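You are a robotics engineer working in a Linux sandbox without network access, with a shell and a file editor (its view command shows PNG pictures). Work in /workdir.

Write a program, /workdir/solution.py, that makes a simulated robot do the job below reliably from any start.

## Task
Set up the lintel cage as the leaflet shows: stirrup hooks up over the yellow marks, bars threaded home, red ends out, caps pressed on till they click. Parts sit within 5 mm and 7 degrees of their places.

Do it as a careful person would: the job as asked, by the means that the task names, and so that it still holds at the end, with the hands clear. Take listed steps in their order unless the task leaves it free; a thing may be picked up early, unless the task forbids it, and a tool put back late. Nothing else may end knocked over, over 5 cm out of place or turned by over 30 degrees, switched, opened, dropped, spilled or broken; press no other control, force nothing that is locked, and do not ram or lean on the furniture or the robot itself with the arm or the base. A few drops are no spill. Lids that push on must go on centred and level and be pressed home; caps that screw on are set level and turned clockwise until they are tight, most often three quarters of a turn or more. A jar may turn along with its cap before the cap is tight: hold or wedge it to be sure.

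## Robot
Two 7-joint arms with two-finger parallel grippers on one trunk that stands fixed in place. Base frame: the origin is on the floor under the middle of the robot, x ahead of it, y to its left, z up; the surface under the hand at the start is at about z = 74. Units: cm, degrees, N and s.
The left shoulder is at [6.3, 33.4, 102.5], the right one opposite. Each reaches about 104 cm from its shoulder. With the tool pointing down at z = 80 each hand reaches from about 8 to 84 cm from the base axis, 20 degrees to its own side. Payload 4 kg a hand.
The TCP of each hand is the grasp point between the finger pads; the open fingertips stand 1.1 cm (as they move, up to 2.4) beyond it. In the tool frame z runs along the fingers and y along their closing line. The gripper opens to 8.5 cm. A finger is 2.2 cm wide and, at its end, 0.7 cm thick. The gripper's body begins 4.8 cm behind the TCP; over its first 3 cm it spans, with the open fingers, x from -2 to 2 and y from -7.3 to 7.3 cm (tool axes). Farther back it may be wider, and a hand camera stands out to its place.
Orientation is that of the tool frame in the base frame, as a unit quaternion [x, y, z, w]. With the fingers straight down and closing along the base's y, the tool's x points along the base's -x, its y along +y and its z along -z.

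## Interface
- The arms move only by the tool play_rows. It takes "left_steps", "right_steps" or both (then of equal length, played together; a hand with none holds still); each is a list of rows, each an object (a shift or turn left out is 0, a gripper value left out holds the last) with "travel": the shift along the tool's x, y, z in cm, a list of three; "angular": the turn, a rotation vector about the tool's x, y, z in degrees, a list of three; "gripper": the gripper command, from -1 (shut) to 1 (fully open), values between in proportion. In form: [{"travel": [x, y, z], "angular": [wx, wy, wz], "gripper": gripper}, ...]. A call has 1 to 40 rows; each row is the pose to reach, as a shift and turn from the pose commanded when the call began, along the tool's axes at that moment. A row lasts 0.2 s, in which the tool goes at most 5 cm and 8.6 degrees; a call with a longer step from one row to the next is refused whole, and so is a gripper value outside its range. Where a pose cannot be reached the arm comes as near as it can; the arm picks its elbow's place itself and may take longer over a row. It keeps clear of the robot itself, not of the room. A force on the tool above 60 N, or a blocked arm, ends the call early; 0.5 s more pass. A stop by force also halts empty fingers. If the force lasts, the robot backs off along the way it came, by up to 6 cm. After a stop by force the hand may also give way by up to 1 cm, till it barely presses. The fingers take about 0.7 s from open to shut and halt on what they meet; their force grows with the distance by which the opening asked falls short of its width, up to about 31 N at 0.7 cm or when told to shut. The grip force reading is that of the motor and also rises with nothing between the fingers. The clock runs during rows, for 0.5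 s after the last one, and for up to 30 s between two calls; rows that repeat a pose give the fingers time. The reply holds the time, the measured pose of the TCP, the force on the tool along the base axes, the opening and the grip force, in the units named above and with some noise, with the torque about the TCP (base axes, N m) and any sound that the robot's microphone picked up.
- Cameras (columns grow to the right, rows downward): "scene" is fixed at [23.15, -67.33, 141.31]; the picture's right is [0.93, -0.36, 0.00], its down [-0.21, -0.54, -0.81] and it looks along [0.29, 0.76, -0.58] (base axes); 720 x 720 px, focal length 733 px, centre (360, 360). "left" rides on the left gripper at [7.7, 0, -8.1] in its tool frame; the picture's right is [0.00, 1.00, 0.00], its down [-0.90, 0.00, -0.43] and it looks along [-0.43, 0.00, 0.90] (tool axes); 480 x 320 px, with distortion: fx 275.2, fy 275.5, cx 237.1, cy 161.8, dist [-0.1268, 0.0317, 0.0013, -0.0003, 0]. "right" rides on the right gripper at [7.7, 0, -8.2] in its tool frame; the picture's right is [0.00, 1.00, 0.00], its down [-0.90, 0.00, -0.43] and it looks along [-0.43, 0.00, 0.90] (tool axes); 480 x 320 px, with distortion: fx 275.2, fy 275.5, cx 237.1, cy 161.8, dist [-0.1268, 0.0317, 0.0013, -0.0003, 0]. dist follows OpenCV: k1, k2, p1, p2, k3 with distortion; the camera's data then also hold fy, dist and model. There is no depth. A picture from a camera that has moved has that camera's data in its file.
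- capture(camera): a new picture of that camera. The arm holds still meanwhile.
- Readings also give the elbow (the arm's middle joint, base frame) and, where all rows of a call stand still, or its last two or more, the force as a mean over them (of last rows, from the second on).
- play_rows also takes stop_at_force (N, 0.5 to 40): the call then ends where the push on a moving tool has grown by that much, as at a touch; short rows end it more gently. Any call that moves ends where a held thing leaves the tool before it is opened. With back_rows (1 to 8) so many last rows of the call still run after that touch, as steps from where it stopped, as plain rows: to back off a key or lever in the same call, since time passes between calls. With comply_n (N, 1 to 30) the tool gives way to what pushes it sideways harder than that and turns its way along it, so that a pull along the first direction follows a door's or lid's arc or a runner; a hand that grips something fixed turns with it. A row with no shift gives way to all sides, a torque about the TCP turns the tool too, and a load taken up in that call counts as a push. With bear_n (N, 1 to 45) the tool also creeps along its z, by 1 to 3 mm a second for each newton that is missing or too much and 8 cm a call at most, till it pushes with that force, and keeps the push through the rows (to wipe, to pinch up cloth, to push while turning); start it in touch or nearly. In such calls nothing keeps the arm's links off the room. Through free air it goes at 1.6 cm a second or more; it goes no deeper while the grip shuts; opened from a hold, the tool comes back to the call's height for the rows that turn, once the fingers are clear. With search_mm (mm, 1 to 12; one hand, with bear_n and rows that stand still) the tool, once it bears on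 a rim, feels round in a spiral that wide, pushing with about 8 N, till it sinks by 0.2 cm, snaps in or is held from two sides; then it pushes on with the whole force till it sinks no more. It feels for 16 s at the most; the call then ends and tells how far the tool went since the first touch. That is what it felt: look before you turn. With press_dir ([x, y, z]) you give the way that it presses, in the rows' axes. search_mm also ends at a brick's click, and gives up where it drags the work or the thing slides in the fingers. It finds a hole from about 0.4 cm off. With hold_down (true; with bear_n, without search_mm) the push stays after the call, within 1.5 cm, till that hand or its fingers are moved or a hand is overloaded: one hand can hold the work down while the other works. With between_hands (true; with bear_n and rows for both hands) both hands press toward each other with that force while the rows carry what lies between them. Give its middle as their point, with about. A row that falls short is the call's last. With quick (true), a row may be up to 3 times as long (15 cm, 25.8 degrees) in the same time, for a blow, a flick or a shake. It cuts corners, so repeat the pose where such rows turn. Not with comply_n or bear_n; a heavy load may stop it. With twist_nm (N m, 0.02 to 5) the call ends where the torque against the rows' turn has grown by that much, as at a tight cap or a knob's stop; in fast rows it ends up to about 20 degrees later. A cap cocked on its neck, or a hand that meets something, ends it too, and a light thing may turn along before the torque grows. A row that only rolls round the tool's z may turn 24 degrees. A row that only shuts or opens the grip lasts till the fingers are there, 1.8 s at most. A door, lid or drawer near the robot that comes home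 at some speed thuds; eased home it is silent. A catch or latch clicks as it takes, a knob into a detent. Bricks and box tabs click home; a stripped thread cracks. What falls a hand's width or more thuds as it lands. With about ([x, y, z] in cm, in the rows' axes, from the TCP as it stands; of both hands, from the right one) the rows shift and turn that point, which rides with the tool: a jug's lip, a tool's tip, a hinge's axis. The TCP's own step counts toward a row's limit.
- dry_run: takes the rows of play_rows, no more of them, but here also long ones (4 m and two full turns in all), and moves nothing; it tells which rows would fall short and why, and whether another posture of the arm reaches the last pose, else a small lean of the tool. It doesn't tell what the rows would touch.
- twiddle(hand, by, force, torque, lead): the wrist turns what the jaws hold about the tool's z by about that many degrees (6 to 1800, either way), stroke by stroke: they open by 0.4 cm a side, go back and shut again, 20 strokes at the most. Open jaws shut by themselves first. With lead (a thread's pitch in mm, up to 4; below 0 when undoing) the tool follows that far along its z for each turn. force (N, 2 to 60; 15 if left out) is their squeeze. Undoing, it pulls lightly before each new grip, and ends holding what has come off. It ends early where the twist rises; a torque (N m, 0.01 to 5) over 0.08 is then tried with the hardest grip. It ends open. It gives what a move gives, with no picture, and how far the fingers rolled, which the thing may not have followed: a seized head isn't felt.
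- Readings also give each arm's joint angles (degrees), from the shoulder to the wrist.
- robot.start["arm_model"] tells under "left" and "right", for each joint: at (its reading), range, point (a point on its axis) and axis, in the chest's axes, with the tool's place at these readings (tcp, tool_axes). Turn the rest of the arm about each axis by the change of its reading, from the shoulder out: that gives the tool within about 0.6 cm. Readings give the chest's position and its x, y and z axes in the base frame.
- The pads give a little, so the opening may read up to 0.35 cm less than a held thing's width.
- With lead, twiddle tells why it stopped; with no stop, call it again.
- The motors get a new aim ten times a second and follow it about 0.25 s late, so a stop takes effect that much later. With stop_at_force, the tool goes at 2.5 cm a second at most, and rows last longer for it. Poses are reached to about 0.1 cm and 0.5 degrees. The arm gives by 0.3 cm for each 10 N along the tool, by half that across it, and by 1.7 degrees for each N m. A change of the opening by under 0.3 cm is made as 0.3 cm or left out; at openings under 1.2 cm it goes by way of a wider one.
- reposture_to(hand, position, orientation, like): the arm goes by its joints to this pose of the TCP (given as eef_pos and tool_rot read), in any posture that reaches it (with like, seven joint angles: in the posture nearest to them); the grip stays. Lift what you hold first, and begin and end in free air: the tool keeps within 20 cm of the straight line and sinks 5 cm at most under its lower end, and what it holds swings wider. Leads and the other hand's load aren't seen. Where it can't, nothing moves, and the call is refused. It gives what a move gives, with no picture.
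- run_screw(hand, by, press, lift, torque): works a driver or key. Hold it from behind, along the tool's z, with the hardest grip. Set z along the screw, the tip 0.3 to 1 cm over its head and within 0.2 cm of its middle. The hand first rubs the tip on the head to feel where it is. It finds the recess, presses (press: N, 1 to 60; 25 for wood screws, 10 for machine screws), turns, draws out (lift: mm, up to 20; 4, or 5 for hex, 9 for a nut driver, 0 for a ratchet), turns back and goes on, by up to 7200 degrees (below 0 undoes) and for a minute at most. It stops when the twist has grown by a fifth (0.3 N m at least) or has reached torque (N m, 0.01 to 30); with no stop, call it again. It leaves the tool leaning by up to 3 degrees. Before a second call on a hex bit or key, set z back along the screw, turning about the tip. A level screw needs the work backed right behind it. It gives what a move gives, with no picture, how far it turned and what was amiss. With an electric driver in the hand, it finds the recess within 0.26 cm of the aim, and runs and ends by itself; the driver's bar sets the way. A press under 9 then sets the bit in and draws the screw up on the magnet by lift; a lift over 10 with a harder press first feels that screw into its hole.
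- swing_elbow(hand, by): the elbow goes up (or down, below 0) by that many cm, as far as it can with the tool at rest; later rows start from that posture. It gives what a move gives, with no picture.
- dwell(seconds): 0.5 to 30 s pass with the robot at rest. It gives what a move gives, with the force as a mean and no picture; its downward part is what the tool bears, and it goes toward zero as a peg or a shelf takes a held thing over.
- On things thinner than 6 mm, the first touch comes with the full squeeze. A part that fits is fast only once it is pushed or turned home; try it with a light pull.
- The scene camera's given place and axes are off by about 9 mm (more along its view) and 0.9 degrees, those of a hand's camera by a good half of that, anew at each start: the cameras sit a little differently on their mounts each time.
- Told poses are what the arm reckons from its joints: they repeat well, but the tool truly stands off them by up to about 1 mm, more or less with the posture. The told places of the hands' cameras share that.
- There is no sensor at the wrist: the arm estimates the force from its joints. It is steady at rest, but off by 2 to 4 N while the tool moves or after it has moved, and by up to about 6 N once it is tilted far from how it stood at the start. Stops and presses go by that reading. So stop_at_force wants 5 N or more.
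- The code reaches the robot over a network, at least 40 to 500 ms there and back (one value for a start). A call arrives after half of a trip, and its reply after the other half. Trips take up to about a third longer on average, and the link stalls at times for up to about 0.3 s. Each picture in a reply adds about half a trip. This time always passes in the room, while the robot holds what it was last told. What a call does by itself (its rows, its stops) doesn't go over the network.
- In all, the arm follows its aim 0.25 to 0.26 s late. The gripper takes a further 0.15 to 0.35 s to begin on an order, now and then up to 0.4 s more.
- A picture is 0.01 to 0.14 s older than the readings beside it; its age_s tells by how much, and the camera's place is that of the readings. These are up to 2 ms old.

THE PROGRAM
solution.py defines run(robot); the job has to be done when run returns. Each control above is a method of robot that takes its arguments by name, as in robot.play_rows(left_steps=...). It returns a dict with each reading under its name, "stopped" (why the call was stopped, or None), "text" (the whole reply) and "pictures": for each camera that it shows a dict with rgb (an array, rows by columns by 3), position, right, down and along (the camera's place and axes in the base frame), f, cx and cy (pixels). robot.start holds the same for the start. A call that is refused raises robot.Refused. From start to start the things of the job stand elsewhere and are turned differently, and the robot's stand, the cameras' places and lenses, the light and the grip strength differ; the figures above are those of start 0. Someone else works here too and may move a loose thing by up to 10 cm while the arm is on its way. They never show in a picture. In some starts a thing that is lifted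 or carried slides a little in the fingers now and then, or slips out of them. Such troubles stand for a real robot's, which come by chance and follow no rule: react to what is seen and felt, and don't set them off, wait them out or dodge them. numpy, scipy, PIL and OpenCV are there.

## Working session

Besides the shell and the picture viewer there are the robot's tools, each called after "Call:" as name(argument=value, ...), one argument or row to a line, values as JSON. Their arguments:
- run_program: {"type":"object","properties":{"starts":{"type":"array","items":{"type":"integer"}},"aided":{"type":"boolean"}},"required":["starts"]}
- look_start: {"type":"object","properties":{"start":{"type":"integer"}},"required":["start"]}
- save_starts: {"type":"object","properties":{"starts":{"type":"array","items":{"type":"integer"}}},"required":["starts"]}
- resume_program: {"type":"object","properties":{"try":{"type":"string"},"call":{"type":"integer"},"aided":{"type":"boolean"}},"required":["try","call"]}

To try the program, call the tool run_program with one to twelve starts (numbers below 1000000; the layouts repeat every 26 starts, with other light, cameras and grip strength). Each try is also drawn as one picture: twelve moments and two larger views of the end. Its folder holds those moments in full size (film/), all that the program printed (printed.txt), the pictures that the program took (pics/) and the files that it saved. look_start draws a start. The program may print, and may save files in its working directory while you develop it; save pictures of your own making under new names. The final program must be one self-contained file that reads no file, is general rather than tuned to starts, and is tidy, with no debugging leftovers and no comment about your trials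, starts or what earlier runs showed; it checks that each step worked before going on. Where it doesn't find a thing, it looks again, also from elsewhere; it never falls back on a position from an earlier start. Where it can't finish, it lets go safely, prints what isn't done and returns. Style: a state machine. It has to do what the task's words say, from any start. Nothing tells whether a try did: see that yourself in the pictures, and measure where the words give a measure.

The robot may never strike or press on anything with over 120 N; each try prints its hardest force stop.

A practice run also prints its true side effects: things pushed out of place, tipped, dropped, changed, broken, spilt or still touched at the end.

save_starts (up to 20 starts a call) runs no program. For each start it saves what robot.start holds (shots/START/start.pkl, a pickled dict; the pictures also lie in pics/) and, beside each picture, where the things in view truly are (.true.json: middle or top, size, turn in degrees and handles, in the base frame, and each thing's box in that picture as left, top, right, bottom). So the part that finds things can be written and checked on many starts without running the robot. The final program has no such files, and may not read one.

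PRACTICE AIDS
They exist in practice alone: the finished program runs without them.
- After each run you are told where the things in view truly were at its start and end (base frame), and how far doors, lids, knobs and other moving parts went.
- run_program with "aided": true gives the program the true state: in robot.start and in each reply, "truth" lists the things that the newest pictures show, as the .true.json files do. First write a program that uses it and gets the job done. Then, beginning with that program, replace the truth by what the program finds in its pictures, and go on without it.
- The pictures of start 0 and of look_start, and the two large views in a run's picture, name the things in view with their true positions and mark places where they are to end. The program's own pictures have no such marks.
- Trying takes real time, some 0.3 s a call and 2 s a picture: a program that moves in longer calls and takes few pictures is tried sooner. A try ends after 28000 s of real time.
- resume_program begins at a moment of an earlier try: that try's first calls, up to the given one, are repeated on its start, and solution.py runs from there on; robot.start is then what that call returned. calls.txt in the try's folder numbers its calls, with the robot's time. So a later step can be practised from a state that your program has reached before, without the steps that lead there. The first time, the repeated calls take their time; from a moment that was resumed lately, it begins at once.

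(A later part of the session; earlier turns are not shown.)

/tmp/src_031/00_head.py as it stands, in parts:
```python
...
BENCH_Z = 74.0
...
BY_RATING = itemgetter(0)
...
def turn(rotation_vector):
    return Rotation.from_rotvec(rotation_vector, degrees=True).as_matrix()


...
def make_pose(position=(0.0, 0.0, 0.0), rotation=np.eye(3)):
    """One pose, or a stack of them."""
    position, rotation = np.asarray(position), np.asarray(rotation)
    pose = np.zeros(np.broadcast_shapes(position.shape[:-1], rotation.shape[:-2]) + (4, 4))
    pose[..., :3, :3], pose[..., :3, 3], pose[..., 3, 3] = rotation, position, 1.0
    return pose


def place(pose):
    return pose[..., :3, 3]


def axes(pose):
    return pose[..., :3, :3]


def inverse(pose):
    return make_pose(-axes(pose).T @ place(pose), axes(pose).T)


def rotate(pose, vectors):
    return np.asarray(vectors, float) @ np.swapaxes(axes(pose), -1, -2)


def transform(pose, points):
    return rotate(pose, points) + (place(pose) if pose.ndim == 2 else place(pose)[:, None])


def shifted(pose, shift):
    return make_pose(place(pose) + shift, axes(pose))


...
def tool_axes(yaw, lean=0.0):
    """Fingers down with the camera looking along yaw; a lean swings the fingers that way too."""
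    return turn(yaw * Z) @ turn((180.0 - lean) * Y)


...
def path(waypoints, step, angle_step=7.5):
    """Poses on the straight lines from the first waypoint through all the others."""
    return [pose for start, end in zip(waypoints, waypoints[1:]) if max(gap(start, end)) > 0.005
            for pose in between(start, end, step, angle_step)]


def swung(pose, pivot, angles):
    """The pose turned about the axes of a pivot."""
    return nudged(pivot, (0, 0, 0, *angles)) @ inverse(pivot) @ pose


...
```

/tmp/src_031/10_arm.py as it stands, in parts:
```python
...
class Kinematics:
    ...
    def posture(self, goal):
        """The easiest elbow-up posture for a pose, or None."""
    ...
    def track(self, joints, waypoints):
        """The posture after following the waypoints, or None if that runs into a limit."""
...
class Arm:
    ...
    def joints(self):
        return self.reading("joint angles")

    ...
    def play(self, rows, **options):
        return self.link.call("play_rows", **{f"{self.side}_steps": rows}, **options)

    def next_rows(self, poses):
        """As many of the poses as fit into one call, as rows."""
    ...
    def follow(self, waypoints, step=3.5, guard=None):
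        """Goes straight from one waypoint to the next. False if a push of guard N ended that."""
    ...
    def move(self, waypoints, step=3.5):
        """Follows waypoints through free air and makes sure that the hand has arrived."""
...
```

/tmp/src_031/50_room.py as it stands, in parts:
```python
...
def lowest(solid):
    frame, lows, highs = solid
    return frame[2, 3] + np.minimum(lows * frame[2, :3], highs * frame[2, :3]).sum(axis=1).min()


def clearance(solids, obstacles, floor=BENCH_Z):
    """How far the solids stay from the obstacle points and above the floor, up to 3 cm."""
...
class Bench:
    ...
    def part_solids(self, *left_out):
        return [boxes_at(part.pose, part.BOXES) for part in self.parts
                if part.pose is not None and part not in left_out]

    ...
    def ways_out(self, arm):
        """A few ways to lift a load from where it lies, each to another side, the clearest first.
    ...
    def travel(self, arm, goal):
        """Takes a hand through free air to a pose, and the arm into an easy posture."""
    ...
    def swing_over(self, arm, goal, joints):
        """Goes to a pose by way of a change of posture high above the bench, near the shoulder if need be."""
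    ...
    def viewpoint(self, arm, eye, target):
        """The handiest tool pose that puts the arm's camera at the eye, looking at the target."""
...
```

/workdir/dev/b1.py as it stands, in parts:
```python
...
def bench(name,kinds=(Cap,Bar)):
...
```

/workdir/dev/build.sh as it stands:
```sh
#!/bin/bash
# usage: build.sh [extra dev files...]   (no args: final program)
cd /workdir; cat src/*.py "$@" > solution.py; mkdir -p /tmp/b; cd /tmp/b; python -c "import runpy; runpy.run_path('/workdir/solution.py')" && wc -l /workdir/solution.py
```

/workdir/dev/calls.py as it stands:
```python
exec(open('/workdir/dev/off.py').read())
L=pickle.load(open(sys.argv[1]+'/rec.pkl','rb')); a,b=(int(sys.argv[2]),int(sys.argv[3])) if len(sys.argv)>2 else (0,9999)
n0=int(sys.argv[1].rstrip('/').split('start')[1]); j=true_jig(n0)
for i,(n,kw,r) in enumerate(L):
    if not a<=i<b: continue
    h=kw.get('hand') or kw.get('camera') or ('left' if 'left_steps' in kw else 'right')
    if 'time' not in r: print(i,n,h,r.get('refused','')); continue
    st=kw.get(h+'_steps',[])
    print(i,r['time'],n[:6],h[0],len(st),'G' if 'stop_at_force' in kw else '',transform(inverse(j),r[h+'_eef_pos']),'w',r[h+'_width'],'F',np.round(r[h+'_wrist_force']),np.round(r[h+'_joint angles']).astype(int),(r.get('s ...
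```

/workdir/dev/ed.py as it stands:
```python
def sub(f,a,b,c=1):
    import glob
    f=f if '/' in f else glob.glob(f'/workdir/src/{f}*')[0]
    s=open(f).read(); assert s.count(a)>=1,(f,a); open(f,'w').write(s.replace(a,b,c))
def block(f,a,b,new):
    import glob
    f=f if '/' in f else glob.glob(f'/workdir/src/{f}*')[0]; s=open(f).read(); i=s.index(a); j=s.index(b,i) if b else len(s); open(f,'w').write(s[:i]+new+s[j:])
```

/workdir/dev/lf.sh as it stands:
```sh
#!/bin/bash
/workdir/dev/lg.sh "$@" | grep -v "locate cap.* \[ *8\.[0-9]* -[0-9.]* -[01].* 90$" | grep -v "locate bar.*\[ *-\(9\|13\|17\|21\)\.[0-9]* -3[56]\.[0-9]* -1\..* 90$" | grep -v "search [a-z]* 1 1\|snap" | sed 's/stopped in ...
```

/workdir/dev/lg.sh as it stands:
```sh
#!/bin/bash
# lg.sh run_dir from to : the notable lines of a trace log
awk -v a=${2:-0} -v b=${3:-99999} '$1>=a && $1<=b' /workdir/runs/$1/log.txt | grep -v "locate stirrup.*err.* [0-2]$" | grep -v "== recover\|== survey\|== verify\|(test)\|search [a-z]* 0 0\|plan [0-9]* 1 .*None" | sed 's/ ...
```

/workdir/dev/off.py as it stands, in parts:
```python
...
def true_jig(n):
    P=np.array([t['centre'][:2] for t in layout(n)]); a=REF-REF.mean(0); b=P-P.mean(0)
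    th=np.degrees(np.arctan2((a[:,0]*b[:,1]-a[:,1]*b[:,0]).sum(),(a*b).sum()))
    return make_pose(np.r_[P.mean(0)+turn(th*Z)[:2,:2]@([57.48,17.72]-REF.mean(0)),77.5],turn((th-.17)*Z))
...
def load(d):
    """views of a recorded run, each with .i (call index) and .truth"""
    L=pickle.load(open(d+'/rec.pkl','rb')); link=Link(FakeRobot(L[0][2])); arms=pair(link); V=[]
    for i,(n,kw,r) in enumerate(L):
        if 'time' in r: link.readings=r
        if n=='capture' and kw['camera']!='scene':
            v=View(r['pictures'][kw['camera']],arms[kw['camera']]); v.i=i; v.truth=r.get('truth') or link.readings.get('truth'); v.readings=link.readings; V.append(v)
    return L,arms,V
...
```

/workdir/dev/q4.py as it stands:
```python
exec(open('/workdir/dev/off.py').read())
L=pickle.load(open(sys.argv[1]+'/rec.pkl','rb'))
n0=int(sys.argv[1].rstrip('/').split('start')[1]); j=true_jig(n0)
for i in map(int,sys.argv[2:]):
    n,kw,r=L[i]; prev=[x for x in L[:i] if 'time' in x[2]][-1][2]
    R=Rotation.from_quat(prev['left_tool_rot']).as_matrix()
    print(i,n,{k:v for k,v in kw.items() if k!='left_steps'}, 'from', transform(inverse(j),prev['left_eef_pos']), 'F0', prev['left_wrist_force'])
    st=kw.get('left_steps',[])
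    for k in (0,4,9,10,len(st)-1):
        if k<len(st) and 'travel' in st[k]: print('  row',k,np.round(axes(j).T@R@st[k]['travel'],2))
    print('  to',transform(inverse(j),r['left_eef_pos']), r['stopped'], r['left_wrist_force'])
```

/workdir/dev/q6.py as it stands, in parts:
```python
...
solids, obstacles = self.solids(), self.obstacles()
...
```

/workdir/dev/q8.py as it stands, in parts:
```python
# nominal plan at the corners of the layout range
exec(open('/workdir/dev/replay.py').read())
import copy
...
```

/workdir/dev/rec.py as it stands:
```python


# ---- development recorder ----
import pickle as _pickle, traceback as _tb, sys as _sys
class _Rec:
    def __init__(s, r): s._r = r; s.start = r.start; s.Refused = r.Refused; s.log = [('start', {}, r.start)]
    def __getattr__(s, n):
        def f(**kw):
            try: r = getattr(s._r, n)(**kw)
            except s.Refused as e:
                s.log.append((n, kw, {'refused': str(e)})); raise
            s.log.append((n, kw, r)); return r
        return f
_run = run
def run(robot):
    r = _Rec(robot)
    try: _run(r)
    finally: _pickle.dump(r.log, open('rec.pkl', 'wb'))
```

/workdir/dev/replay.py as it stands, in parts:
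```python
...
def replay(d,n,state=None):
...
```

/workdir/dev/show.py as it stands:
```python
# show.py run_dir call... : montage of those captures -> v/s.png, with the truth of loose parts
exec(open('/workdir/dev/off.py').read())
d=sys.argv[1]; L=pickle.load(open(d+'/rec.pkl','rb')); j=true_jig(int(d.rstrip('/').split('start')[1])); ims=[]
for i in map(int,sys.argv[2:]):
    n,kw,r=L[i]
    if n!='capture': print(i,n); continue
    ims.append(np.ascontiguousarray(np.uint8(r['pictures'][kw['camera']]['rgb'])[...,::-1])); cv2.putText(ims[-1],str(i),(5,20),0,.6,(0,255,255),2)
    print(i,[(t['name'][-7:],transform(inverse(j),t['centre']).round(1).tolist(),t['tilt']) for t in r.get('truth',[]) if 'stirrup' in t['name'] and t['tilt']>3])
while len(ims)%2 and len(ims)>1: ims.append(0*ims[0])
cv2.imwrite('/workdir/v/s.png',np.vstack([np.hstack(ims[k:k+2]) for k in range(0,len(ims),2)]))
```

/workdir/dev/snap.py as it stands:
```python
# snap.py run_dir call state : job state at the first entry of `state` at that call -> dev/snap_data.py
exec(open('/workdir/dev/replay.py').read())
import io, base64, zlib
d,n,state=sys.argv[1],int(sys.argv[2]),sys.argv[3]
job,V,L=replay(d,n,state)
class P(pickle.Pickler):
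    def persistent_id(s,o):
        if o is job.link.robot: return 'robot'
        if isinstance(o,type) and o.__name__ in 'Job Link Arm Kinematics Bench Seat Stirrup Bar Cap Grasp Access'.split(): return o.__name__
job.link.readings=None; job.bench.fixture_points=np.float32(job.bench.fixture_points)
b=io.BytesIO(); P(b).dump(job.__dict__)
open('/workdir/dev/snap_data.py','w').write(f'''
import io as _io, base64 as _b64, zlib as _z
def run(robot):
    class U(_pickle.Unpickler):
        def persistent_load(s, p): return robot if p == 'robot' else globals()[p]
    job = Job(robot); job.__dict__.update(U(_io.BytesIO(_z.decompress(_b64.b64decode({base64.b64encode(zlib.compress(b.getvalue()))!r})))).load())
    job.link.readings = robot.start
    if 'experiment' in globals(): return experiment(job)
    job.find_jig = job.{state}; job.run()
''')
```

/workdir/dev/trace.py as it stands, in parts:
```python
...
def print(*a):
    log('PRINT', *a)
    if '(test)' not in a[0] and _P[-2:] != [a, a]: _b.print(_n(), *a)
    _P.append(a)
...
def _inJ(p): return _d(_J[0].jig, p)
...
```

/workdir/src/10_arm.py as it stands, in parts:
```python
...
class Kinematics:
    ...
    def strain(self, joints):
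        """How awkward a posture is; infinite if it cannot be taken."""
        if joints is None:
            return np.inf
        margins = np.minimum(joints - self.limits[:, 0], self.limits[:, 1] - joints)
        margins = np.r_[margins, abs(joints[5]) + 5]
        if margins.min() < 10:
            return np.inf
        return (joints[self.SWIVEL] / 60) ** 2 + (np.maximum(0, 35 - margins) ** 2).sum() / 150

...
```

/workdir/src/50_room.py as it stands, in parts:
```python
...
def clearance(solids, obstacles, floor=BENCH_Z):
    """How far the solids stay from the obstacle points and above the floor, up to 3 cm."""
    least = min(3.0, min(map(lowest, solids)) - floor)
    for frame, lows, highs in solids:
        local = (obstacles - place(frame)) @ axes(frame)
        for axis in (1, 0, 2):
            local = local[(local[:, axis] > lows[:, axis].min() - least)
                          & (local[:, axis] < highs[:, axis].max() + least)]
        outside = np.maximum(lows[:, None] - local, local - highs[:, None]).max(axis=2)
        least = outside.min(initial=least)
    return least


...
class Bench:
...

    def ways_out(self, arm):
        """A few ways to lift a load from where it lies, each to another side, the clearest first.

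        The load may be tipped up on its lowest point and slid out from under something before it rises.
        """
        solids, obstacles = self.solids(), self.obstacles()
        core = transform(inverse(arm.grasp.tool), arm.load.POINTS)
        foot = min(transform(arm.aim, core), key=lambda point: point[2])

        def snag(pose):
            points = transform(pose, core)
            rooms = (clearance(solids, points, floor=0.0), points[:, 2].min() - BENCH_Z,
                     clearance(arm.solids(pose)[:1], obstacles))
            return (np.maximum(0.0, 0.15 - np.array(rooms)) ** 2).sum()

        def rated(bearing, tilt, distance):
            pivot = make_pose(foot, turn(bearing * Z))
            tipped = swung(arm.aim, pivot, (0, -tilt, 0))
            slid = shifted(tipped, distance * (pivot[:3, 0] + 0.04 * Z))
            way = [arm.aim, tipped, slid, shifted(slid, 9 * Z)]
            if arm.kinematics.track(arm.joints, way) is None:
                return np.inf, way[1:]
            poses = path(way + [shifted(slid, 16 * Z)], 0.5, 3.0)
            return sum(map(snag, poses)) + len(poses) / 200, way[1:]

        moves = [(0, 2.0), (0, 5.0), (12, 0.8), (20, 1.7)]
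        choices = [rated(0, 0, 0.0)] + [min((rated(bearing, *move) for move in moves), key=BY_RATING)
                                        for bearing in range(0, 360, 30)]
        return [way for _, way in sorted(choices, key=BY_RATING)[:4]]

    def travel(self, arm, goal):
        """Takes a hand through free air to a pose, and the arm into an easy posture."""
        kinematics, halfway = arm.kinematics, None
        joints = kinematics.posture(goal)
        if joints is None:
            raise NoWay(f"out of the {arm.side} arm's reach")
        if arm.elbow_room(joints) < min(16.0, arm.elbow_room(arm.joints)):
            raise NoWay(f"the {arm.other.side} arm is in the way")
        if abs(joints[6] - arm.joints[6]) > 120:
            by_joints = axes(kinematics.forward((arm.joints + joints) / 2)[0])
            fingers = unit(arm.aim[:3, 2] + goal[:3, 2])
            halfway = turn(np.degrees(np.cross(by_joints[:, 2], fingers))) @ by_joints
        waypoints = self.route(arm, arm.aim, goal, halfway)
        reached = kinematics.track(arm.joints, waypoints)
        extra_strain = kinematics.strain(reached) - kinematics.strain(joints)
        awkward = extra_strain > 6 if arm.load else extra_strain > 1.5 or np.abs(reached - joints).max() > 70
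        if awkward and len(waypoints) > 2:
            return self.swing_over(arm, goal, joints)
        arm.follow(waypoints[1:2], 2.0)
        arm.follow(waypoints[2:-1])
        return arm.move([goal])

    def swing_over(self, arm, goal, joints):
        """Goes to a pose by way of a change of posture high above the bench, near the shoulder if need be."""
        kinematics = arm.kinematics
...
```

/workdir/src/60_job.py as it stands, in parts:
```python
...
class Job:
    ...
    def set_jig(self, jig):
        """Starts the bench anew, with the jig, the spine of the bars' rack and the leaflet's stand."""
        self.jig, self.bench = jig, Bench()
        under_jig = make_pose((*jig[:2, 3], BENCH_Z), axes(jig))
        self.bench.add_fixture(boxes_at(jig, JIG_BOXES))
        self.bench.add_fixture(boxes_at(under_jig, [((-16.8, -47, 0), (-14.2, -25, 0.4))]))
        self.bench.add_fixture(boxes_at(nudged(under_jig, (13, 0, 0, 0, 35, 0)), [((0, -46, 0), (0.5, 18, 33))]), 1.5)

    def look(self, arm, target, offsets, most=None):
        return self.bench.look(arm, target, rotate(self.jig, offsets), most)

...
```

```bash
cd /workdir && grep "== lift" runs/032_start119/log.txt | cut -d' ' -f1 | tr '\n' ' '; python - <<'EOF'
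import pickle
L=pickle.load(open('/workdir/runs/032_start119/rec.pkl','rb')); print([i for i,x in enumerate(L) if 'refused' in x[2]], L[429][2]['time'], L[667][2]['time'])
EOF
sed -n '427,429p;665,667p' runs/032_start119/calls.txt
cat > dev/exp.py <<'EOF'

def experiment(job):
    arm = job.arm
    for k in range(3):
        r = arm.play(arm.next_rows(path([arm.aim, shifted(arm.aim, 4 * Z)], 0.3)), comply_n=2, stop_at_force=20)
        arm.aim = arm.pose
        print(str((_inJ(arm.load_pose), arm.force, arm.opening, (r['stopped'] or '')[:70])))
    arm.look()
EOF
timeout 560 python dev/snap.py runs/032_start119 429 lift && dev/build.sh dev/trace.py dev/exp.py dev/snap_data.py dev/rec.py; cp dev/snap_data.py dev/snap_cocked.py
```

```text
112 160 429 462 498 532 565 638 667 716 754 791 827 860 890 [199, 201, 202, 203, 204, 205, 206, 207, 208, 209, 210, 211, 244, 246, 247, 248, 249, 250, 251, 252, 253, 254, 255, 256, 289, 291, 292, 293, 294, 295, 296, 297, 298, 299, 300, 301, 336, 338, 339, 340, 341, 342, 343, 344, 345, 346, 347, 348] 885.4 1441.0
427 976.4 s play_rows
428 978.8 s play_rows
429 979.9 s dwell
665 1578.0 s capture
666 1580.0 s play_rows
667 1582.9 s play_rows
2052 /workdir/solution.py
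```

```bash
cd /workdir && grep " 885.4 \| 1441.0 " runs/032_start119/calls.txt; python dev/calls.py runs/032_start119 192 216 | cut -c1-210; dev/lf.sh 032_start119 160 260 | cut -c1-130
```

```text
381 885.4 s play_rows
619 1441.0 s play_rows
192 capture left 
193 443.3 play_r l 24  [-16.57  12.59  14.03] w 8.53 F [ 1. -1.  0.] [-150  -23 -136  111  -17   54   26]  
194 capture left 
195 445.4 play_r l 1  [-16.59  12.58  14.  ] w 2.76 F [ 1. -2.  0.] [-150  -23 -136  111  -17   53   26]  
196 448.4 play_r l 12 G [-16.64  12.72   9.05] w 2.76 F [ 2. -2.  0.] [-152  -28 -139  115  -21   45   28]  
197 449.9 play_r l 1  [-16.64  12.72   9.06] w 0.6 F [ 2. -2.  1.] [-152  -28 -139  115  -21   45   28]  
198 453.6 play_r l 12  [-16.6   12.69  36.51] w 0.6 F [-0. -0. -1.] [-144  -12 -130   80   -6   92   15]  
199 reposture_to left it found no way there; nothing moved
200 455.2 play_r l 4  [-9.01 13.   36.42] w 0.6 F [-0. -1. -2.] [-156  -23 -132   66  -17   98   22]  
201 reposture_to left it found no way there; nothing moved
202 reposture_to left it found no way there; nothing moved
203 reposture_to left it found no way there; nothing moved
204 reposture_to left it found no way there; nothing moved
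205 reposture_to left it found no way there; nothing moved
206 reposture_to left it found no way there; nothing moved
207 reposture_to left it found no way there; nothing moved
208 reposture_to left it found no way there; nothing moved
209 reposture_to left it found no way there; nothing moved
210 reposture_to left it found no way there; nothing moved
211 reposture_to left it found no way there; nothing moved
212 460.8 play_r l 8  [-16.8    8.02  13.51] w 0.6 F [0. 0. 1.] [-145  -23 -136  112  -20   53   23]  
213 463.9 play_r r 12  [-25.08 -11.15  19.86] w 8.53 F [1. 1. 1.] [  50   17    9  118  -68   30 -127]  
214 capture right 
215 capture left 
160 == lift stirrup 4
164 load [0.79] 1 change [-0.03 0.02 -0.01 0.08 -0.57 0.13] err [-0.03 0.02 0.04] 67
164 == lay_down stirrup 4
170 load [0.87] 1 change [-0.02 -0.05 -0.04 0.45 0.05 0.2 ] err [-0.01 -0.07 -0.03] 0
172 let go [-17.46 12.82 2.76 -0.11 -0.08 -0.23] F [ 0.09 0.9 -0.7 ] err [ 0.02 -0.12 -0.01] 0
192 locate stirrup [0.8] [-17.62 2.86 2.74 3.71 -0.29 -0.26] err [ 0.03 0.02 -0.02] 3
192 == pick stirrup 4
197 == seat_stirrup stirrup 4
203 PRINT seat_stirrup: the left arm cannot change its posture
203 == seat_stirrup stirrup 4
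207 PRINT seat_stirrup: the left arm cannot change its posture
207 == seat_stirrup stirrup 4
211 PRINT seat_stirrup: the left arm cannot change its posture
211 == lay_down stirrup 4
215 load [0.84] 1 change [-0.03 -0.17 0.01 -1.51 0.01 0.04] err [-0.06 -0.12 -0.04] 2
217 let go [-17.5 7.92 2.76 0.01 0.11 -0.01] F [ 0.63 -1.89 1.4 ] err [ 0.02 -0.02 -0. ] 0
237 locate stirrup [0.85] [-17.63 2.87 2.75 3.6 -0.05 -0.51] err [ 0.02 0.03 -0.01] 3
237 == pick stirrup 4
242 == seat_stirrup stirrup 4
248 PRINT seat_stirrup: the left arm cannot change its posture
248 == seat_stirrup stirrup 4
252 PRINT seat_stirrup: the left arm cannot change its posture
252 == seat_stirrup stirrup 4
256 PRINT seat_stirrup: the left arm cannot change its posture
256 == lay_down stirrup 4
260 load [0.79] 1 change [ 0.03 -0.09 0.03 -0.26 -0.12 -0.24] err [ 0.11 0.02 -0.05] 1
```

```bash
cd /workdir && python - <<'EOF'
import pickle,numpy as np
np.set_printoptions(suppress=True, precision=2, linewidth=190)
L=pickle.load(open('/workdir/runs/032_start119/rec.pkl','rb')); last=None
for i,(n,kw,r) in enumerate(L):
    if 'refused' in r and i in (199,201,202,203): print(i,{k:np.round(v,2) for k,v in kw.items() if k!='hand'},r['refused'])
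    if 'time' not in r: continue
    q=np.array(r['left_joint angles']); m=abs(q[2])>90
    if last is not None and m!=last[0]: print(last[1],last[2],last[3]); print(i,n,q,r['left_eef_pos'],np.round(kw.get('like',0)),r['left_width'])
    last=(m,i,q,r['left_eef_pos'])
EOF
grep -c "cannot change its posture" runs/0[23][0-9]*/log.txt | grep -v ":0"
```

```text
102 [ 34.   30.3  84.4 109.7 -46.6  77.8 -62.2] [44.05, 40.51, 97.78]
104 play_rows [  34.6   39.1  103.1  132.6  -63.2   92.5 -128.9] [39.54, 34.28, 95.48] 0 8.53
106 [  49.2   31.8  119.1  119.1  -54.6  100.1 -146.2] [39.54, 34.29, 106.0]
107 reposture_to [ 17.2  38.2   1.3  54.6  15.2 107.2  -3.2] [53.16, 27.19, 106.04] [ 17.  39.   0.  54.  16. 108.  -4.] 8.53
191 [ -89.3  -31.   -51.9  134.   -40.2   61.5 -115.6] [31.26, 32.47, 96.58]
193 play_rows [-150.5  -23.  -135.9  110.6  -17.    53.5   26.2] [43.12, 34.16, 91.53] 0 8.53
199 {'position': array([ 58.98,  26.89, 114.  ]), 'orientation': array([ 0.03,  1.  , -0.  ,  0.  ]), 'like': array([-13.26,  41.33, -60.  ,  43.11,  37.14, 108.79, 157.7 ])} it found no way there; nothing moved
201 {'position': array([ 50.34,  27.95, 114.  ]), 'orientation': array([ 0.03,  1.  , -0.  ,  0.  ]), 'like': array([-26.42,  27.95, -60.  ,  65.56,  24.24,  98.74, 156.68])} it found no way there; nothing moved
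202 {'position': array([ 58.98,  26.89, 114.  ]), 'orientation': array([ 0.03,  1.  , -0.  ,  0.  ]), 'like': array([-13.26,  41.33, -60.  ,  43.11,  37.14, 108.79, 157.7 ])} it found no way there; nothing moved
203 {'position': array([ 50.34,  27.95, 114.  ]), 'orientation': array([ 0.03,  1.  , -0.  ,  0.  ]), 'like': array([-26.42,  27.95, -60.  ,  65.56,  24.24,  98.74, 156.68])} it found no way there; nothing moved
221 [-137.4  -13.1 -130.6   93.1   -8.6   78.2   11. ] [42.9, 29.49, 106.05]
222 reposture_to [ 42.   14.3  -3.4  91.8  17.6  89.3 106.5] [35.6, 16.2, 106.01] [ 45.  14.   0.  92.  17.  89. 107.] 2.81
236 [ -75.9  -28.6  -52.1  133.7  -36.6   57.  -130.3] [31.19, 29.24, 96.62]
238 play_rows [-150.2  -22.3 -139.2  110.6  -19.9   54.6   24.3] [43.01, 30.28, 91.47] 0 8.48
266 [-139.4  -12.8 -131.8   93.2   -9.3   78.4   11.7] [42.84, 29.72, 106.01]
267 reposture_to [ 41.3  14.4  -4.2  91.6  17.6  89.5 106.5] [35.61, 16.25, 105.98] [ 45.  14.   0.  92.  17.  89. 107.] 2.81
281 [ -76.9  -29.9  -51.9  133.8  -37.6   58.  -129.1] [31.14, 29.19, 96.64]
283 play_rows [-149.3  -22.1 -137.6  111.4  -21.1   54.1   25.7] [42.87, 30.31, 91.47] 0 8.53
313 [-137.6  -12.5 -131.2   93.6   -8.3   77.5   10.4] [42.84, 29.56, 106.01]
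314 reposture_to [ 41.1  14.6  -4.5  91.5  17.8  89.6 106.2] [35.63, 16.24, 105.95] [ 45.  14.   0.  92.  17.  89. 107.] 2.81
328 [ -76.7  -29.8  -52.1  133.7  -37.2   57.8 -129.8] [31.16, 29.2, 96.67]
330 play_rows [-148.8  -22.3 -137.9  111.   -20.3   54.3   24.7] [42.95, 30.18, 91.48] 0 8.53
358 [-139.2  -12.2 -133.    93.5   -8.1   77.9   10.7] [42.68, 29.57, 106.05]
359 reposture_to [ 42.6  14.3  -2.6  91.7  17.4  89.3 106.9] [35.61, 16.26, 106.0] [ 45.  14.   0.  92.  17.  89. 107.] 2.81
runs/027_start6/log.txt:8
runs/028_start8/log.txt:1
runs/029_start8/log.txt:5
runs/030_start104/log.txt:1
runs/032_start114/log.txt:5
runs/032_start119/log.txt:13
runs/032_start120/log.txt:1
```

```bash
cd /workdir && cat > dev/q9.py <<'EOF'
# feasible viewpoints per layout, and their least shoulder angle
exec(open('/workdir/dev/replay.py').read())
job,V,L=replay('runs/031_start106',58,'pick')
SIGHTS={'left':((-9, (-22, -6, 19)), (-9, (6, 14, 24)), (0, (-14, 18, 24)),(9, (-22, 0, 16)), (9, (-6, -18, 19)), (9, (8, -12, 22))),'right':((8, (-14, -22, 22)), (6, (0, -26, 24)), (-6, (-24, -4, 19)),(-8, (0, -10, 24)), (-16, (-14, -20, 18)), (-16, (2, -22, 17)))}
R=dict(job.link.readings); job.link.readings=R
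def put(arm,pose):
    q=arm.kinematics.posture(pose); R[arm.side+'_eef_pos']=place(pose); R[arm.side+'_tool_rot']=Rotation.from_matrix(axes(pose)).as_quat(); R[arm.side+'_joint angles']=q; return q
def tries(arm,pairs):
    o=[]
    for t,off in pairs:
        try: o.append(str(round(put(arm,job.bench.viewpoint(arm,t+rotate(j,off),t))[1])))
        except NoWay: o.append('x')
    return ','.join(o)
for n in (25,3,20,7,8,15,11,2):
    j=true_jig(n); job.set_jig(j); out=[]
    for arm in (job.left,job.right):
        pk=[round(put(a,make_pose(transform(j,job.PARKING[a.side]),tool_axes(180 if a is job.left else 90)))[1]) for a in (arm,arm.other)]
        out+=[pk[0],tries(arm,[(transform(j,(0,y,4)),o) for y,o in SIGHTS[arm.side]])]
        c,k=((-16,3,0),1) if arm is job.left else ((-6,-38,0),1.2)
        out+=[tries(arm,[(transform(j,c),np.multiply(o,k)) for o in job.ALL_ROUND]),'|']
    print(n,*out)
EOF
python dev/q9.py; python - <<'EOF'
exec(open('/workdir/dev/ed.py').read())
sub('10','margins = np.r_[margins, abs(joints[5]) + 5]','margins = np.r_[margins, joints[1] + 15, abs(joints[5]) + 5]')
sub('10','"""How awkward a posture is; infinite if it cannot be taken."""','"""How awkward a posture is: near a limit, the upper arm leaning back or the wrist straight."""')
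EOF
python dev/q9.py
```

```text
25 15 19,23,13,8,17,30 13,31,13,31,10,x,12,10,19 | 9 42,40,34,42,22,42 1,27,6,x,22,7,8,37,13 |
3 11 21,25,13,12,33,42 13,31,12,27,16,-2,23,9,22 | 6 33,42,22,50,17,38 2,28,2,45,11,5,9,26,11 |
20 10 21,24,12,12,33,41 13,30,11,26,15,-2,33,8,22 | 6 32,42,22,50,17,38 2,28,2,44,10,4,9,25,11 |
7 20 13,27,8,11,20,34 16,26,7,35,14,-18,16,15,16 | 15 47,47,35,64,28,50 8,34,13,x,26,12,8,43,10 |
8 27 16,38,13,16,21,39 7,30,10,30,8,-13,11,12,16 | 9 45,43,33,56,24,43 1,27,11,x,23,9,7,41,14 |
15 16 19,28,7,10,23,38 11,31,15,31,11,-6,33,13,15 | 8 39,48,26,54,20,41 3,29,6,54,26,2,9,31,13 |
11 35 31,49,18,24,35,61 14,43,11,35,16,24,35,17,17 | 18 40,46,32,52,29,53 12,41,15,x,19,11,16,40,14 |
2 27 23,41,16,18,28,47 15,38,14,40,9,9,27,13,17 | 22 44,52,35,46,32,57 15,44,19,x,22,7,17,45,16 |
25 15 19,23,23,8,17,30 13,31,23,31,21,x,23,21,19 | 10 42,40,34,42,22,42 17,27,20,x,26,16,37,37,22 |
3 12 21,25,22,15,33,42 25,31,22,27,16,13,23,21,22 | 7 33,42,22,50,17,38 21,28,21,45,20,16,34,26,20 |
20 11 21,24,21,15,33,41 25,30,21,26,17,14,22,19,22 | 6 32,42,22,50,17,38 21,28,21,44,20,15,34,25,20 |
7 20 21,27,17,13,20,34 16,26,18,35,14,x,16,15,16 | 15 47,47,35,64,28,50 16,34,16,x,23,20,31,43,19 |
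8 27 16,38,23,16,21,39 18,30,21,30,20,4,32,20,16 | 10 45,43,33,56,24,43 17,27,20,x,29,18,35,40,23 |
15 16 19,28,17,10,23,38 23,31,15,31,21,12,22,24,24 | 9 39,48,26,54,20,41 14,29,15,54,26,11,32,31,21 |
11 35 31,49,24,24,35,61 23,43,19,37,16,24,35,17,17 | 18 40,46,32,52,29,53 21,41,22,x,19,19,16,40,23 |
2 27 23,41,16,18,28,47 15,38,25,40,20,18,27,22,17 | 22 44,52,35,46,32,57 23,44,19,x,22,14,17,45,26 |
```

Call:
resume_program(
  try="032_start119",
  call=381,
  aided=true,
)

```text
start 119: the program ran to its end; ended at 883 s after 4 calls; force stops 0; side effects: none; picture: runs/033_start119/film.png
truly, at the start (base frame, cm): lintel stirrup middle [42.2, 34.5, 80.3], turned -91.0 degrees; lintel stirrup middle [42.1, 29.5, 80.3], turned -91.0 degrees; lintel stirrup middle [42.1, 24.5, 80.3], turned -91.0 degrees; lintel stirrup middle [42.0, 19.5, 80.3], turned -91.0 degrees; lintel stirrup middle [42.0, 14.5, 80.3], turned -91.0 degrees; red-ended bar middle [37.7, -14.3, 76.1], turned 179.0 degrees; red-ended bar middle [41.5, -14.3, 76.1], turned -1.0 degrees; red-ended bar middle [45.5, -14.4, 76.1], turned -1.0 degrees; red-ended bar middle [49.7, -14.4, 76.1], turned 179.0 degrees; mushroom cap middle [67.7, -7.6, 76.4], turned 175.0 degrees; mushroom cap middle [67.6, -15.4, 76.4], turned 175.0 degrees; mushroom cap middle [67.5, -23.2, 76.4], turned 175.0 degrees; mushroom cap middle [67.4, -31.0, 76.4], turned 175.0 degrees
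truly, at the end (base frame, cm): lintel stirrup middle [59.7, 32.4, 83.0], turned -90.0 degrees; lintel stirrup middle [59.6, 26.8, 83.0], turned 89.0 degrees; lintel stirrup middle [59.2, 22.4, 84.0], turned -91.0 degrees; lintel stirrup middle [42.0, 19.5, 80.3], turned -91.0 degrees; lintel stirrup middle [42.0, 14.5, 80.3], turned -91.0 degrees; red-ended bar middle [37.7, -14.3, 76.1], turned 179.0 degrees; red-ended bar middle [41.5, -14.3, 76.1], turned -1.0 degrees; red-ended bar middle [45.5, -14.4, 76.1], turned -1.0 degrees; red-ended bar middle [49.7, -14.4, 76.1], turned 179.0 degrees; mushroom cap middle [67.7, -7.6, 76.4], turned 175.0 degrees; mushroom cap middle [67.6, -15.4, 76.4], turned 175.0 degrees; mushroom cap middle [67.5, -23.2, 76.4], turned 175.0 degrees; mushroom cap middle [67.4, -31.0, 76.4], turned 175.0 degrees; leaflet middle [90.3, 18.2, 87.3], turned -99.0 degrees
1 (array([ -0.93,  -0.23,  10.97,  -0.93, -10.31,  -1.56]), array([-0.2, -1.8, -0.8]), 0.0, '')
2 (array([ -0.86,  -0.27,  14.95,  -2.32, -11.44,  -1.45]), array([ 3.9, -0.8, -0.4]), 0.0, '')
3 (array([ -1.02,  -0.4 ,  18.99,  -3.76, -15.57,  -0.89]), array([0.6, 0.6, 0.1]), 0.0, '')
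```

```bash
cd /workdir && python dev/q4.py runs/032_start119 430 432 434 | grep -v "row [019]" | cut -c1-130; python dev/show.py runs/032_start119 413 415 421 426 | tail -1; python - <<'EOF'
import cv2
im=cv2.imread('/workdir/v/s.png'); print(im.shape)
EOF
```

```text
430 play_rows {'stop_at_force': 15} from [-1.25 -0.12 13.27] F0 [0.7, 0.4, 1.5]
  row 4 [-0.02  2.    0.08]
  row 22 [0.02 2.   9.08]
  to [-1.28  0.83 13.24] stopped in row 6 (left hand): the force on the tool changed by as much as was asked; the commanded pose n
432 play_rows {'stop_at_force': 15} from [-1.27  0.17 13.26] F0 [0.9, 0.5, 0.9]
  row 4 [1.11 1.98 0.07]
  row 28 [2.47 4.43 9.16]
  to [-0.91  0.8  13.21] stopped in row 6 (left hand): the force on the tool changed by as much as was asked; the commanded pose n
434 play_rows {'stop_at_force': 15} from [-1.21  0.1  13.36] F0 [1.4, 0.0, 0.5]
  row 4 [ 0.03 -2.    0.1 ]
  row 22 [-0.01 -1.92  9.1 ]
  to [-1.32 -0.75 13.33] stopped in row 7 (left hand): the force on the tool changed by as much as was asked; the commanded pose n
426 [('stirrup', [-0.6, 0.0, 7.0], 12)]
(640, 960, 3)
```

View /workdir/v/s.png

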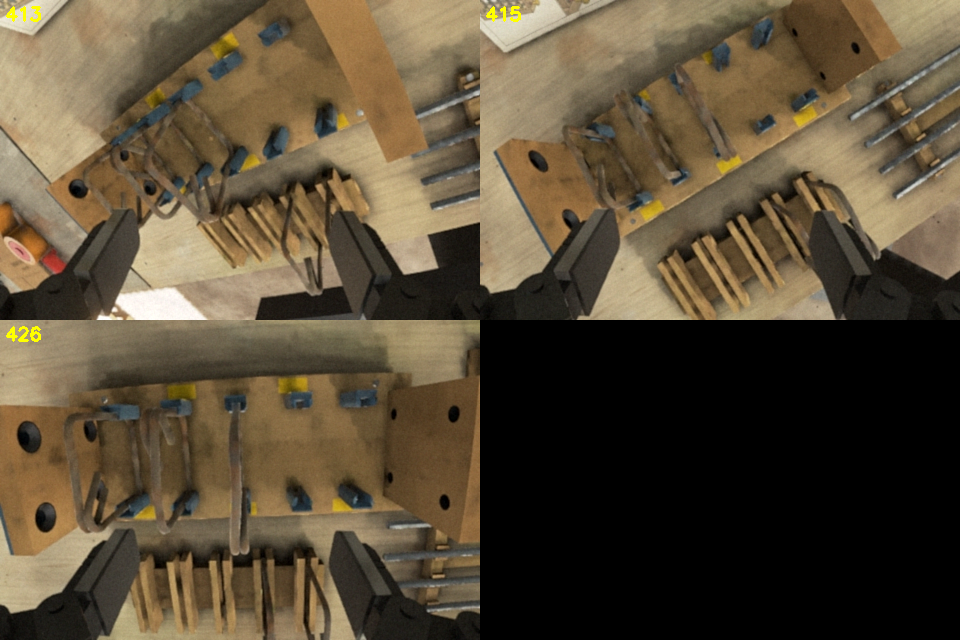

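```bash
cd /workdir && python - <<'EOF'
exec(open('dev/ed.py').read())
block('50','    def ways_out(self, arm):','    def travel(','''    def ways_out(self, arm):
        """A few ways to lift a load from where it lies, each to another side, the clearest first.

        Straight up comes first unless a loose part lies on the load. On the other ways the load
        is tipped up on its lowest point and slid out from under something before it rises.
        """
        obstacles, core = self.obstacles(), transform(inverse(arm.grasp.tool), arm.load.POINTS)
        foot = min(transform(arm.aim, core), key=lambda point: point[2])

        def snag(pose, solids):
            points = transform(pose, core)
            rooms = (clearance(solids, points, floor=0.0), points[:, 2].min() - BENCH_Z,
                     clearance(arm.solids(pose)[:1], obstacles))
            return (np.maximum(0.0, 0.15 - np.array(rooms)) ** 2).sum()

        def rated(solids, bearing, tilt, distance):
            pivot = make_pose(foot, turn(bearing * Z))
            tipped = swung(arm.aim, pivot, (0, -tilt, 0))
            slid = shifted(tipped, distance * (pivot[:3, 0] + 0.04 * Z))
            way = [arm.aim, tipped, slid, shifted(slid, 9 * Z)]
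            if arm.kinematics.track(arm.joints, way) is None:
                return np.inf, way[1:]
            poses = path(way + [shifted(slid, 16 * Z)], 0.5, 3.0)
            return sum(snag(pose, solids) for pose in poses) + len(poses) / 200, way[1:]

        moves = [(0, 2.0), (0, 5.0), (12, 0.8), (20, 1.7)]
        choices = [rated(self.part_solids(), 0, 0, 0.0)]
        for bearing in range(0, 360, 30):
            choices.append(min((rated(self.solids(), bearing, *move) for move in moves), key=BY_RATING))
        return [way for _, way in sorted(choices, key=BY_RATING)[:5]]

''')
sub('50','''    least = min(3.0, min(map(lowest, solids)) - floor)
''','''    least = min([3.0] + [lowest(solid) - floor for solid in solids])
''')
sub('50','''        arm.follow(waypoints[2:-1])
        return arm.move([goal])
''','''        arm.follow(waypoints[2:-1])
        if not arm.load and abs(arm.joints[kinematics.SWIVEL]) > 100:
            return self.swing_over(arm, goal, joints)
        return arm.move([goal])
''')
EOF
python dev/q4.py runs/032_start119 668 670 672 717 719 755 757 792 794 | grep -v "row [019]" | cut -c1-100; python dev/q6.py runs/032_start119 667 "[(0,12,.8),(0,20,1.7),(0,25,1.7),(0,30,2.2)]"
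```

```text
668 play_rows {'stop_at_force': 15} from [-11.07  -0.48  -0.31] F0 [0.3, -1.6, 2.2]
  row 4 [ 0.01 -0.01  2.5 ]
  to [-11.13  -0.48  -0.03] stopped in row 3 (left hand): the force on the tool changed by as much a
670 play_rows {'stop_at_force': 15} from [-11.06  -0.47  -0.22] F0 [-0.1, -2.1, 1.1]
  row 4 [ 0.14 -0.    1.08]
  row 21 [ 0.16 -0.05  9.58]
  to [-11.22  -0.3    0.03] stopped in row 3 (left hand): the force on the tool changed by as much a
672 play_rows {'stop_at_force': 15} from [-10.87  -0.37  -0.25] F0 [0.6, -1.6, 2.0]
  row 4 [-0.11  0.81  1.83]
  row 24 [-0.57  0.04 10.86]
  to [-10.93  -0.08   0.12] stopped in row 4 (left hand): the force on the tool changed by as much a
717 play_rows {'stop_at_force': 15} from [-11.2   -0.57   0.2 ] F0 [-0.3, 0.2, 2.4]
  row 4 [ 0.  -0.   2.5]
  to [-11.23  -0.59   0.59] stopped in row 3 (left hand): the force on the tool changed by as much a
719 play_rows {'stop_at_force': 15} from [-11.08  -0.6    0.39] F0 [-0.3, 0.4, 5.2]
  row 4 [ 0.02 -0.    1.06]
  row 21 [ 0.03 -0.    9.56]
  to [-11.3   -0.55   0.46] stopped in row 3 (left hand): the force on the tool changed by as much a
755 play_rows {'stop_at_force': 15} from [-9.15 -0.03  1.84] F0 [0.9, -2.0, 2.8]
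  row 4 [-2.01 -0.02  1.38]
  row 26 [-0.27 -0.03 10.44]
757 play_rows {'stop_at_force': 15} from [-9.11 -0.04  1.85] F0 [1.4, -2.2, 2.8]
  row 4 [-0.   0.   2.5]
  to [-9.23 -0.07  3.14] stopped in row 5 (left hand): the force on the tool changed by as much as w
792 play_rows {'stop_at_force': 15} from [-9.76  0.34  1.04] F0 [-0.2, -0.4, 0.6]
  row 4 [-0.01 -0.    2.5 ]
  to [-10.05   0.19   2.42] stopped in row 5 (left hand): the force on the tool changed by as much a
794 play_rows {'stop_at_force': 15} from [-9.97  0.23  1.24] F0 [3.2, 0.7, 6.1]
  row 4 [-0.2   0.    0.78]
  row 22 [-0.19  0.03  9.78]
foot [-14.29   8.64  -3.19] [array([-17.51,  -7.1 ,   2.71]), array([-17.52,  12.89,   2.72]), array([-17.53,  -2.11,   2.71]), array([-17.54,   7.94,   2.71]), array([-17.53,   2.82,   2.71])]
[[ -6.1    0.25   0.83]
 [-13.45  -0.36  -3.18]
 [-14.31  10.    -3.18]
 [ -6.95  10.61   0.82]] [-11.23  -0.48  -0.31]
0 12 0.8
[[ 0.4  0.3  0.3  0.3  0.3  0.2  0.2 -0.2 -0.3 -0.3 -0.3 -0.3  0.2  0.7  1.2  1.7  1.9  2.1  2.1  2.1  2.1  2.1  2.1  2.1  2.1]
 [ 0.3  0.3  0.3  0.3  0.3  0.4  0.4  0.9  1.4  1.9  2.4  2.9  3.4  3.9  4.4  4.9  5.4  5.9  6.4  6.9  7.4  7.9  8.4  8.9  9.4]
 [ 0.2  0.  -0.1 -0.2 -0.2  0.   0.4  0.6  0.7  0.8  0.8  0.8  1.2  1.4  1.5  1.8  2.1  2.4  2.9  3.   3.   3.   3.   3.   3. ]]
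0 20 1.7
[[ 0.4  0.4  0.4  0.3  0.3  0.3  0.2  0.2  0.2  0.2  0.1  0.2 -0.2 -0.2 -0.2 -0.2 -0.2  0.2  0.7  1.2  1.7  2.   2.   2.   2.   2.   2.   2.   2.   2. ]
 [ 0.3  0.3  0.3  0.3  0.3  0.3  0.3  0.3  0.4  0.4  0.4  0.4  0.9  1.4  1.9  2.4  2.9  3.4  3.9  4.4  4.9  5.4  5.9  6.4  6.9  7.4  7.9  8.4  8.9  9.4]
 [ 0.2  0.  -0.1 -0.2 -0.2 -0.3 -0.4 -0.3 -0.1  0.2  0.5  0.7  0.8  1.1  1.1  1.1  1.4  1.6  1.7  2.   2.4  2.5  2.5  2.4  2.4  2.5  2.5  2.7  2.7  2.7]]
0 25 1.7
[[ 0.4  0.4  0.4  0.4  0.3  0.3  0.3  0.3  0.2  0.2  0.1  0.1  0.1  0.2 -0.2 -0.2 -0.2 -0.2 -0.2  0.2  0.7  1.2  1.7  2.2  2.6  2.6  2.6  2.6  2.6  2.6  2.6  2.6]
 [ 0.3  0.3  0.3  0.3  0.3  0.3  0.3  0.3  0.3  0.3  0.4  0.4  0.4  0.4  0.9  1.4  1.9  2.4  2.9  3.4  3.9  4.4  4.9  5.4  5.9  6.4  6.9  7.4  7.9  8.4  8.9  9.4]
 [ 0.2  0.  -0.1 -0.2 -0.3 -0.3 -0.4 -0.3 -0.3 -0.3 -0.3 -0.   0.3  0.6  0.9  1.1  1.1  1.2  1.4  1.6  1.8  2.1  2.4  2.6  2.6  2.5  2.5  2.5  2.9  3.   3.   3. ]]
0 30 2.2
[[ 0.4  0.4  0.4  0.4  0.4  0.4  0.3  0.3  0.3  0.2  0.2  0.1  0.1  0.1  0.1  0.3  0.3  0.3  0.3  0.3  0.3  0.3  0.3  0.7  1.2  1.7  2.2  2.7  2.7  2.7  2.7  2.7  2.7  2.7  2.7]
 [ 0.3  0.3  0.3  0.3  0.2  0.2  0.2  0.2  0.2  0.3  0.3  0.3  0.4  0.4  0.4  0.4  0.4  0.9  1.4  1.9  2.4  2.9  3.4  3.9  4.4  4.9  5.4  5.9  6.4  6.9  7.4  7.9  8.4  8.9  9.4]
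 [ 0.2  0.  -0.1 -0.2 -0.3 -0.3 -0.4 -0.3 -0.3 -0.3 -0.3 -0.4 -0.3 -0.2  0.2  0.5  0.6  0.7  1.   1.3  1.5  1.8  2.   2.2  2.3  2.3  2.3  2.4  2.4  2.4  2.8  3.   3.   2.9  2.9]]
```

```bash
cd /workdir && ls && ls src dev && wc -l src/*.py && cat dev/build.sh
```

```text
__pycache__
dev
pics
runs
shots
solution.py
src
start0
v
dev:
ana.py
b1.py
build.sh
cal3.npy
calls.py
cases.py
cfg.py
d1.py
drop.py
e1.py
e2.py
e3.py
e4.py
ed.py
exp.py
kin0.py
lab.pkl
lf.sh
lg.sh
lib0.py
mont.py
off.py
q.py
q1.py
q2.py
q3.py
q4.py
q5.py
q6.py
q7.py
q8.py
q9.py
rec.py
replay.py
show.py
snap.py
snap_cocked.py
snap_data.py
sum.py
t1.py
t10.py
t11.py
t12.py
t13.py
t14.py
t15.py
t16.py
t2.py
t3.py
t4.py
t5.py
t6.py
t7.py
t8.py
t9.py
trace.py
vis0.py
wire.npz
x1.py

src:
00_head.py
10_arm.py
15_wire.py
20_view.py
30_jig.py
40_parts.py
45_find.py
50_room.py
60_job.py
  178 src/00_head.py
  240 src/10_arm.py
   19 src/15_wire.py
  181 src/20_view.py
  108 src/30_jig.py
  325 src/40_parts.py
  128 src/45_find.py
  291 src/50_room.py
  499 src/60_job.py
 1969 total
#!/bin/bash
# usage: build.sh [extra dev files...]   (no args: final program)
cd /workdir; cat src/*.py "$@" > solution.py; mkdir -p /tmp/b; cd /tmp/b; python -c "import runpy; runpy.run_path('/workdir/solution.py')" && wc -l /workdir/solution.py
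```

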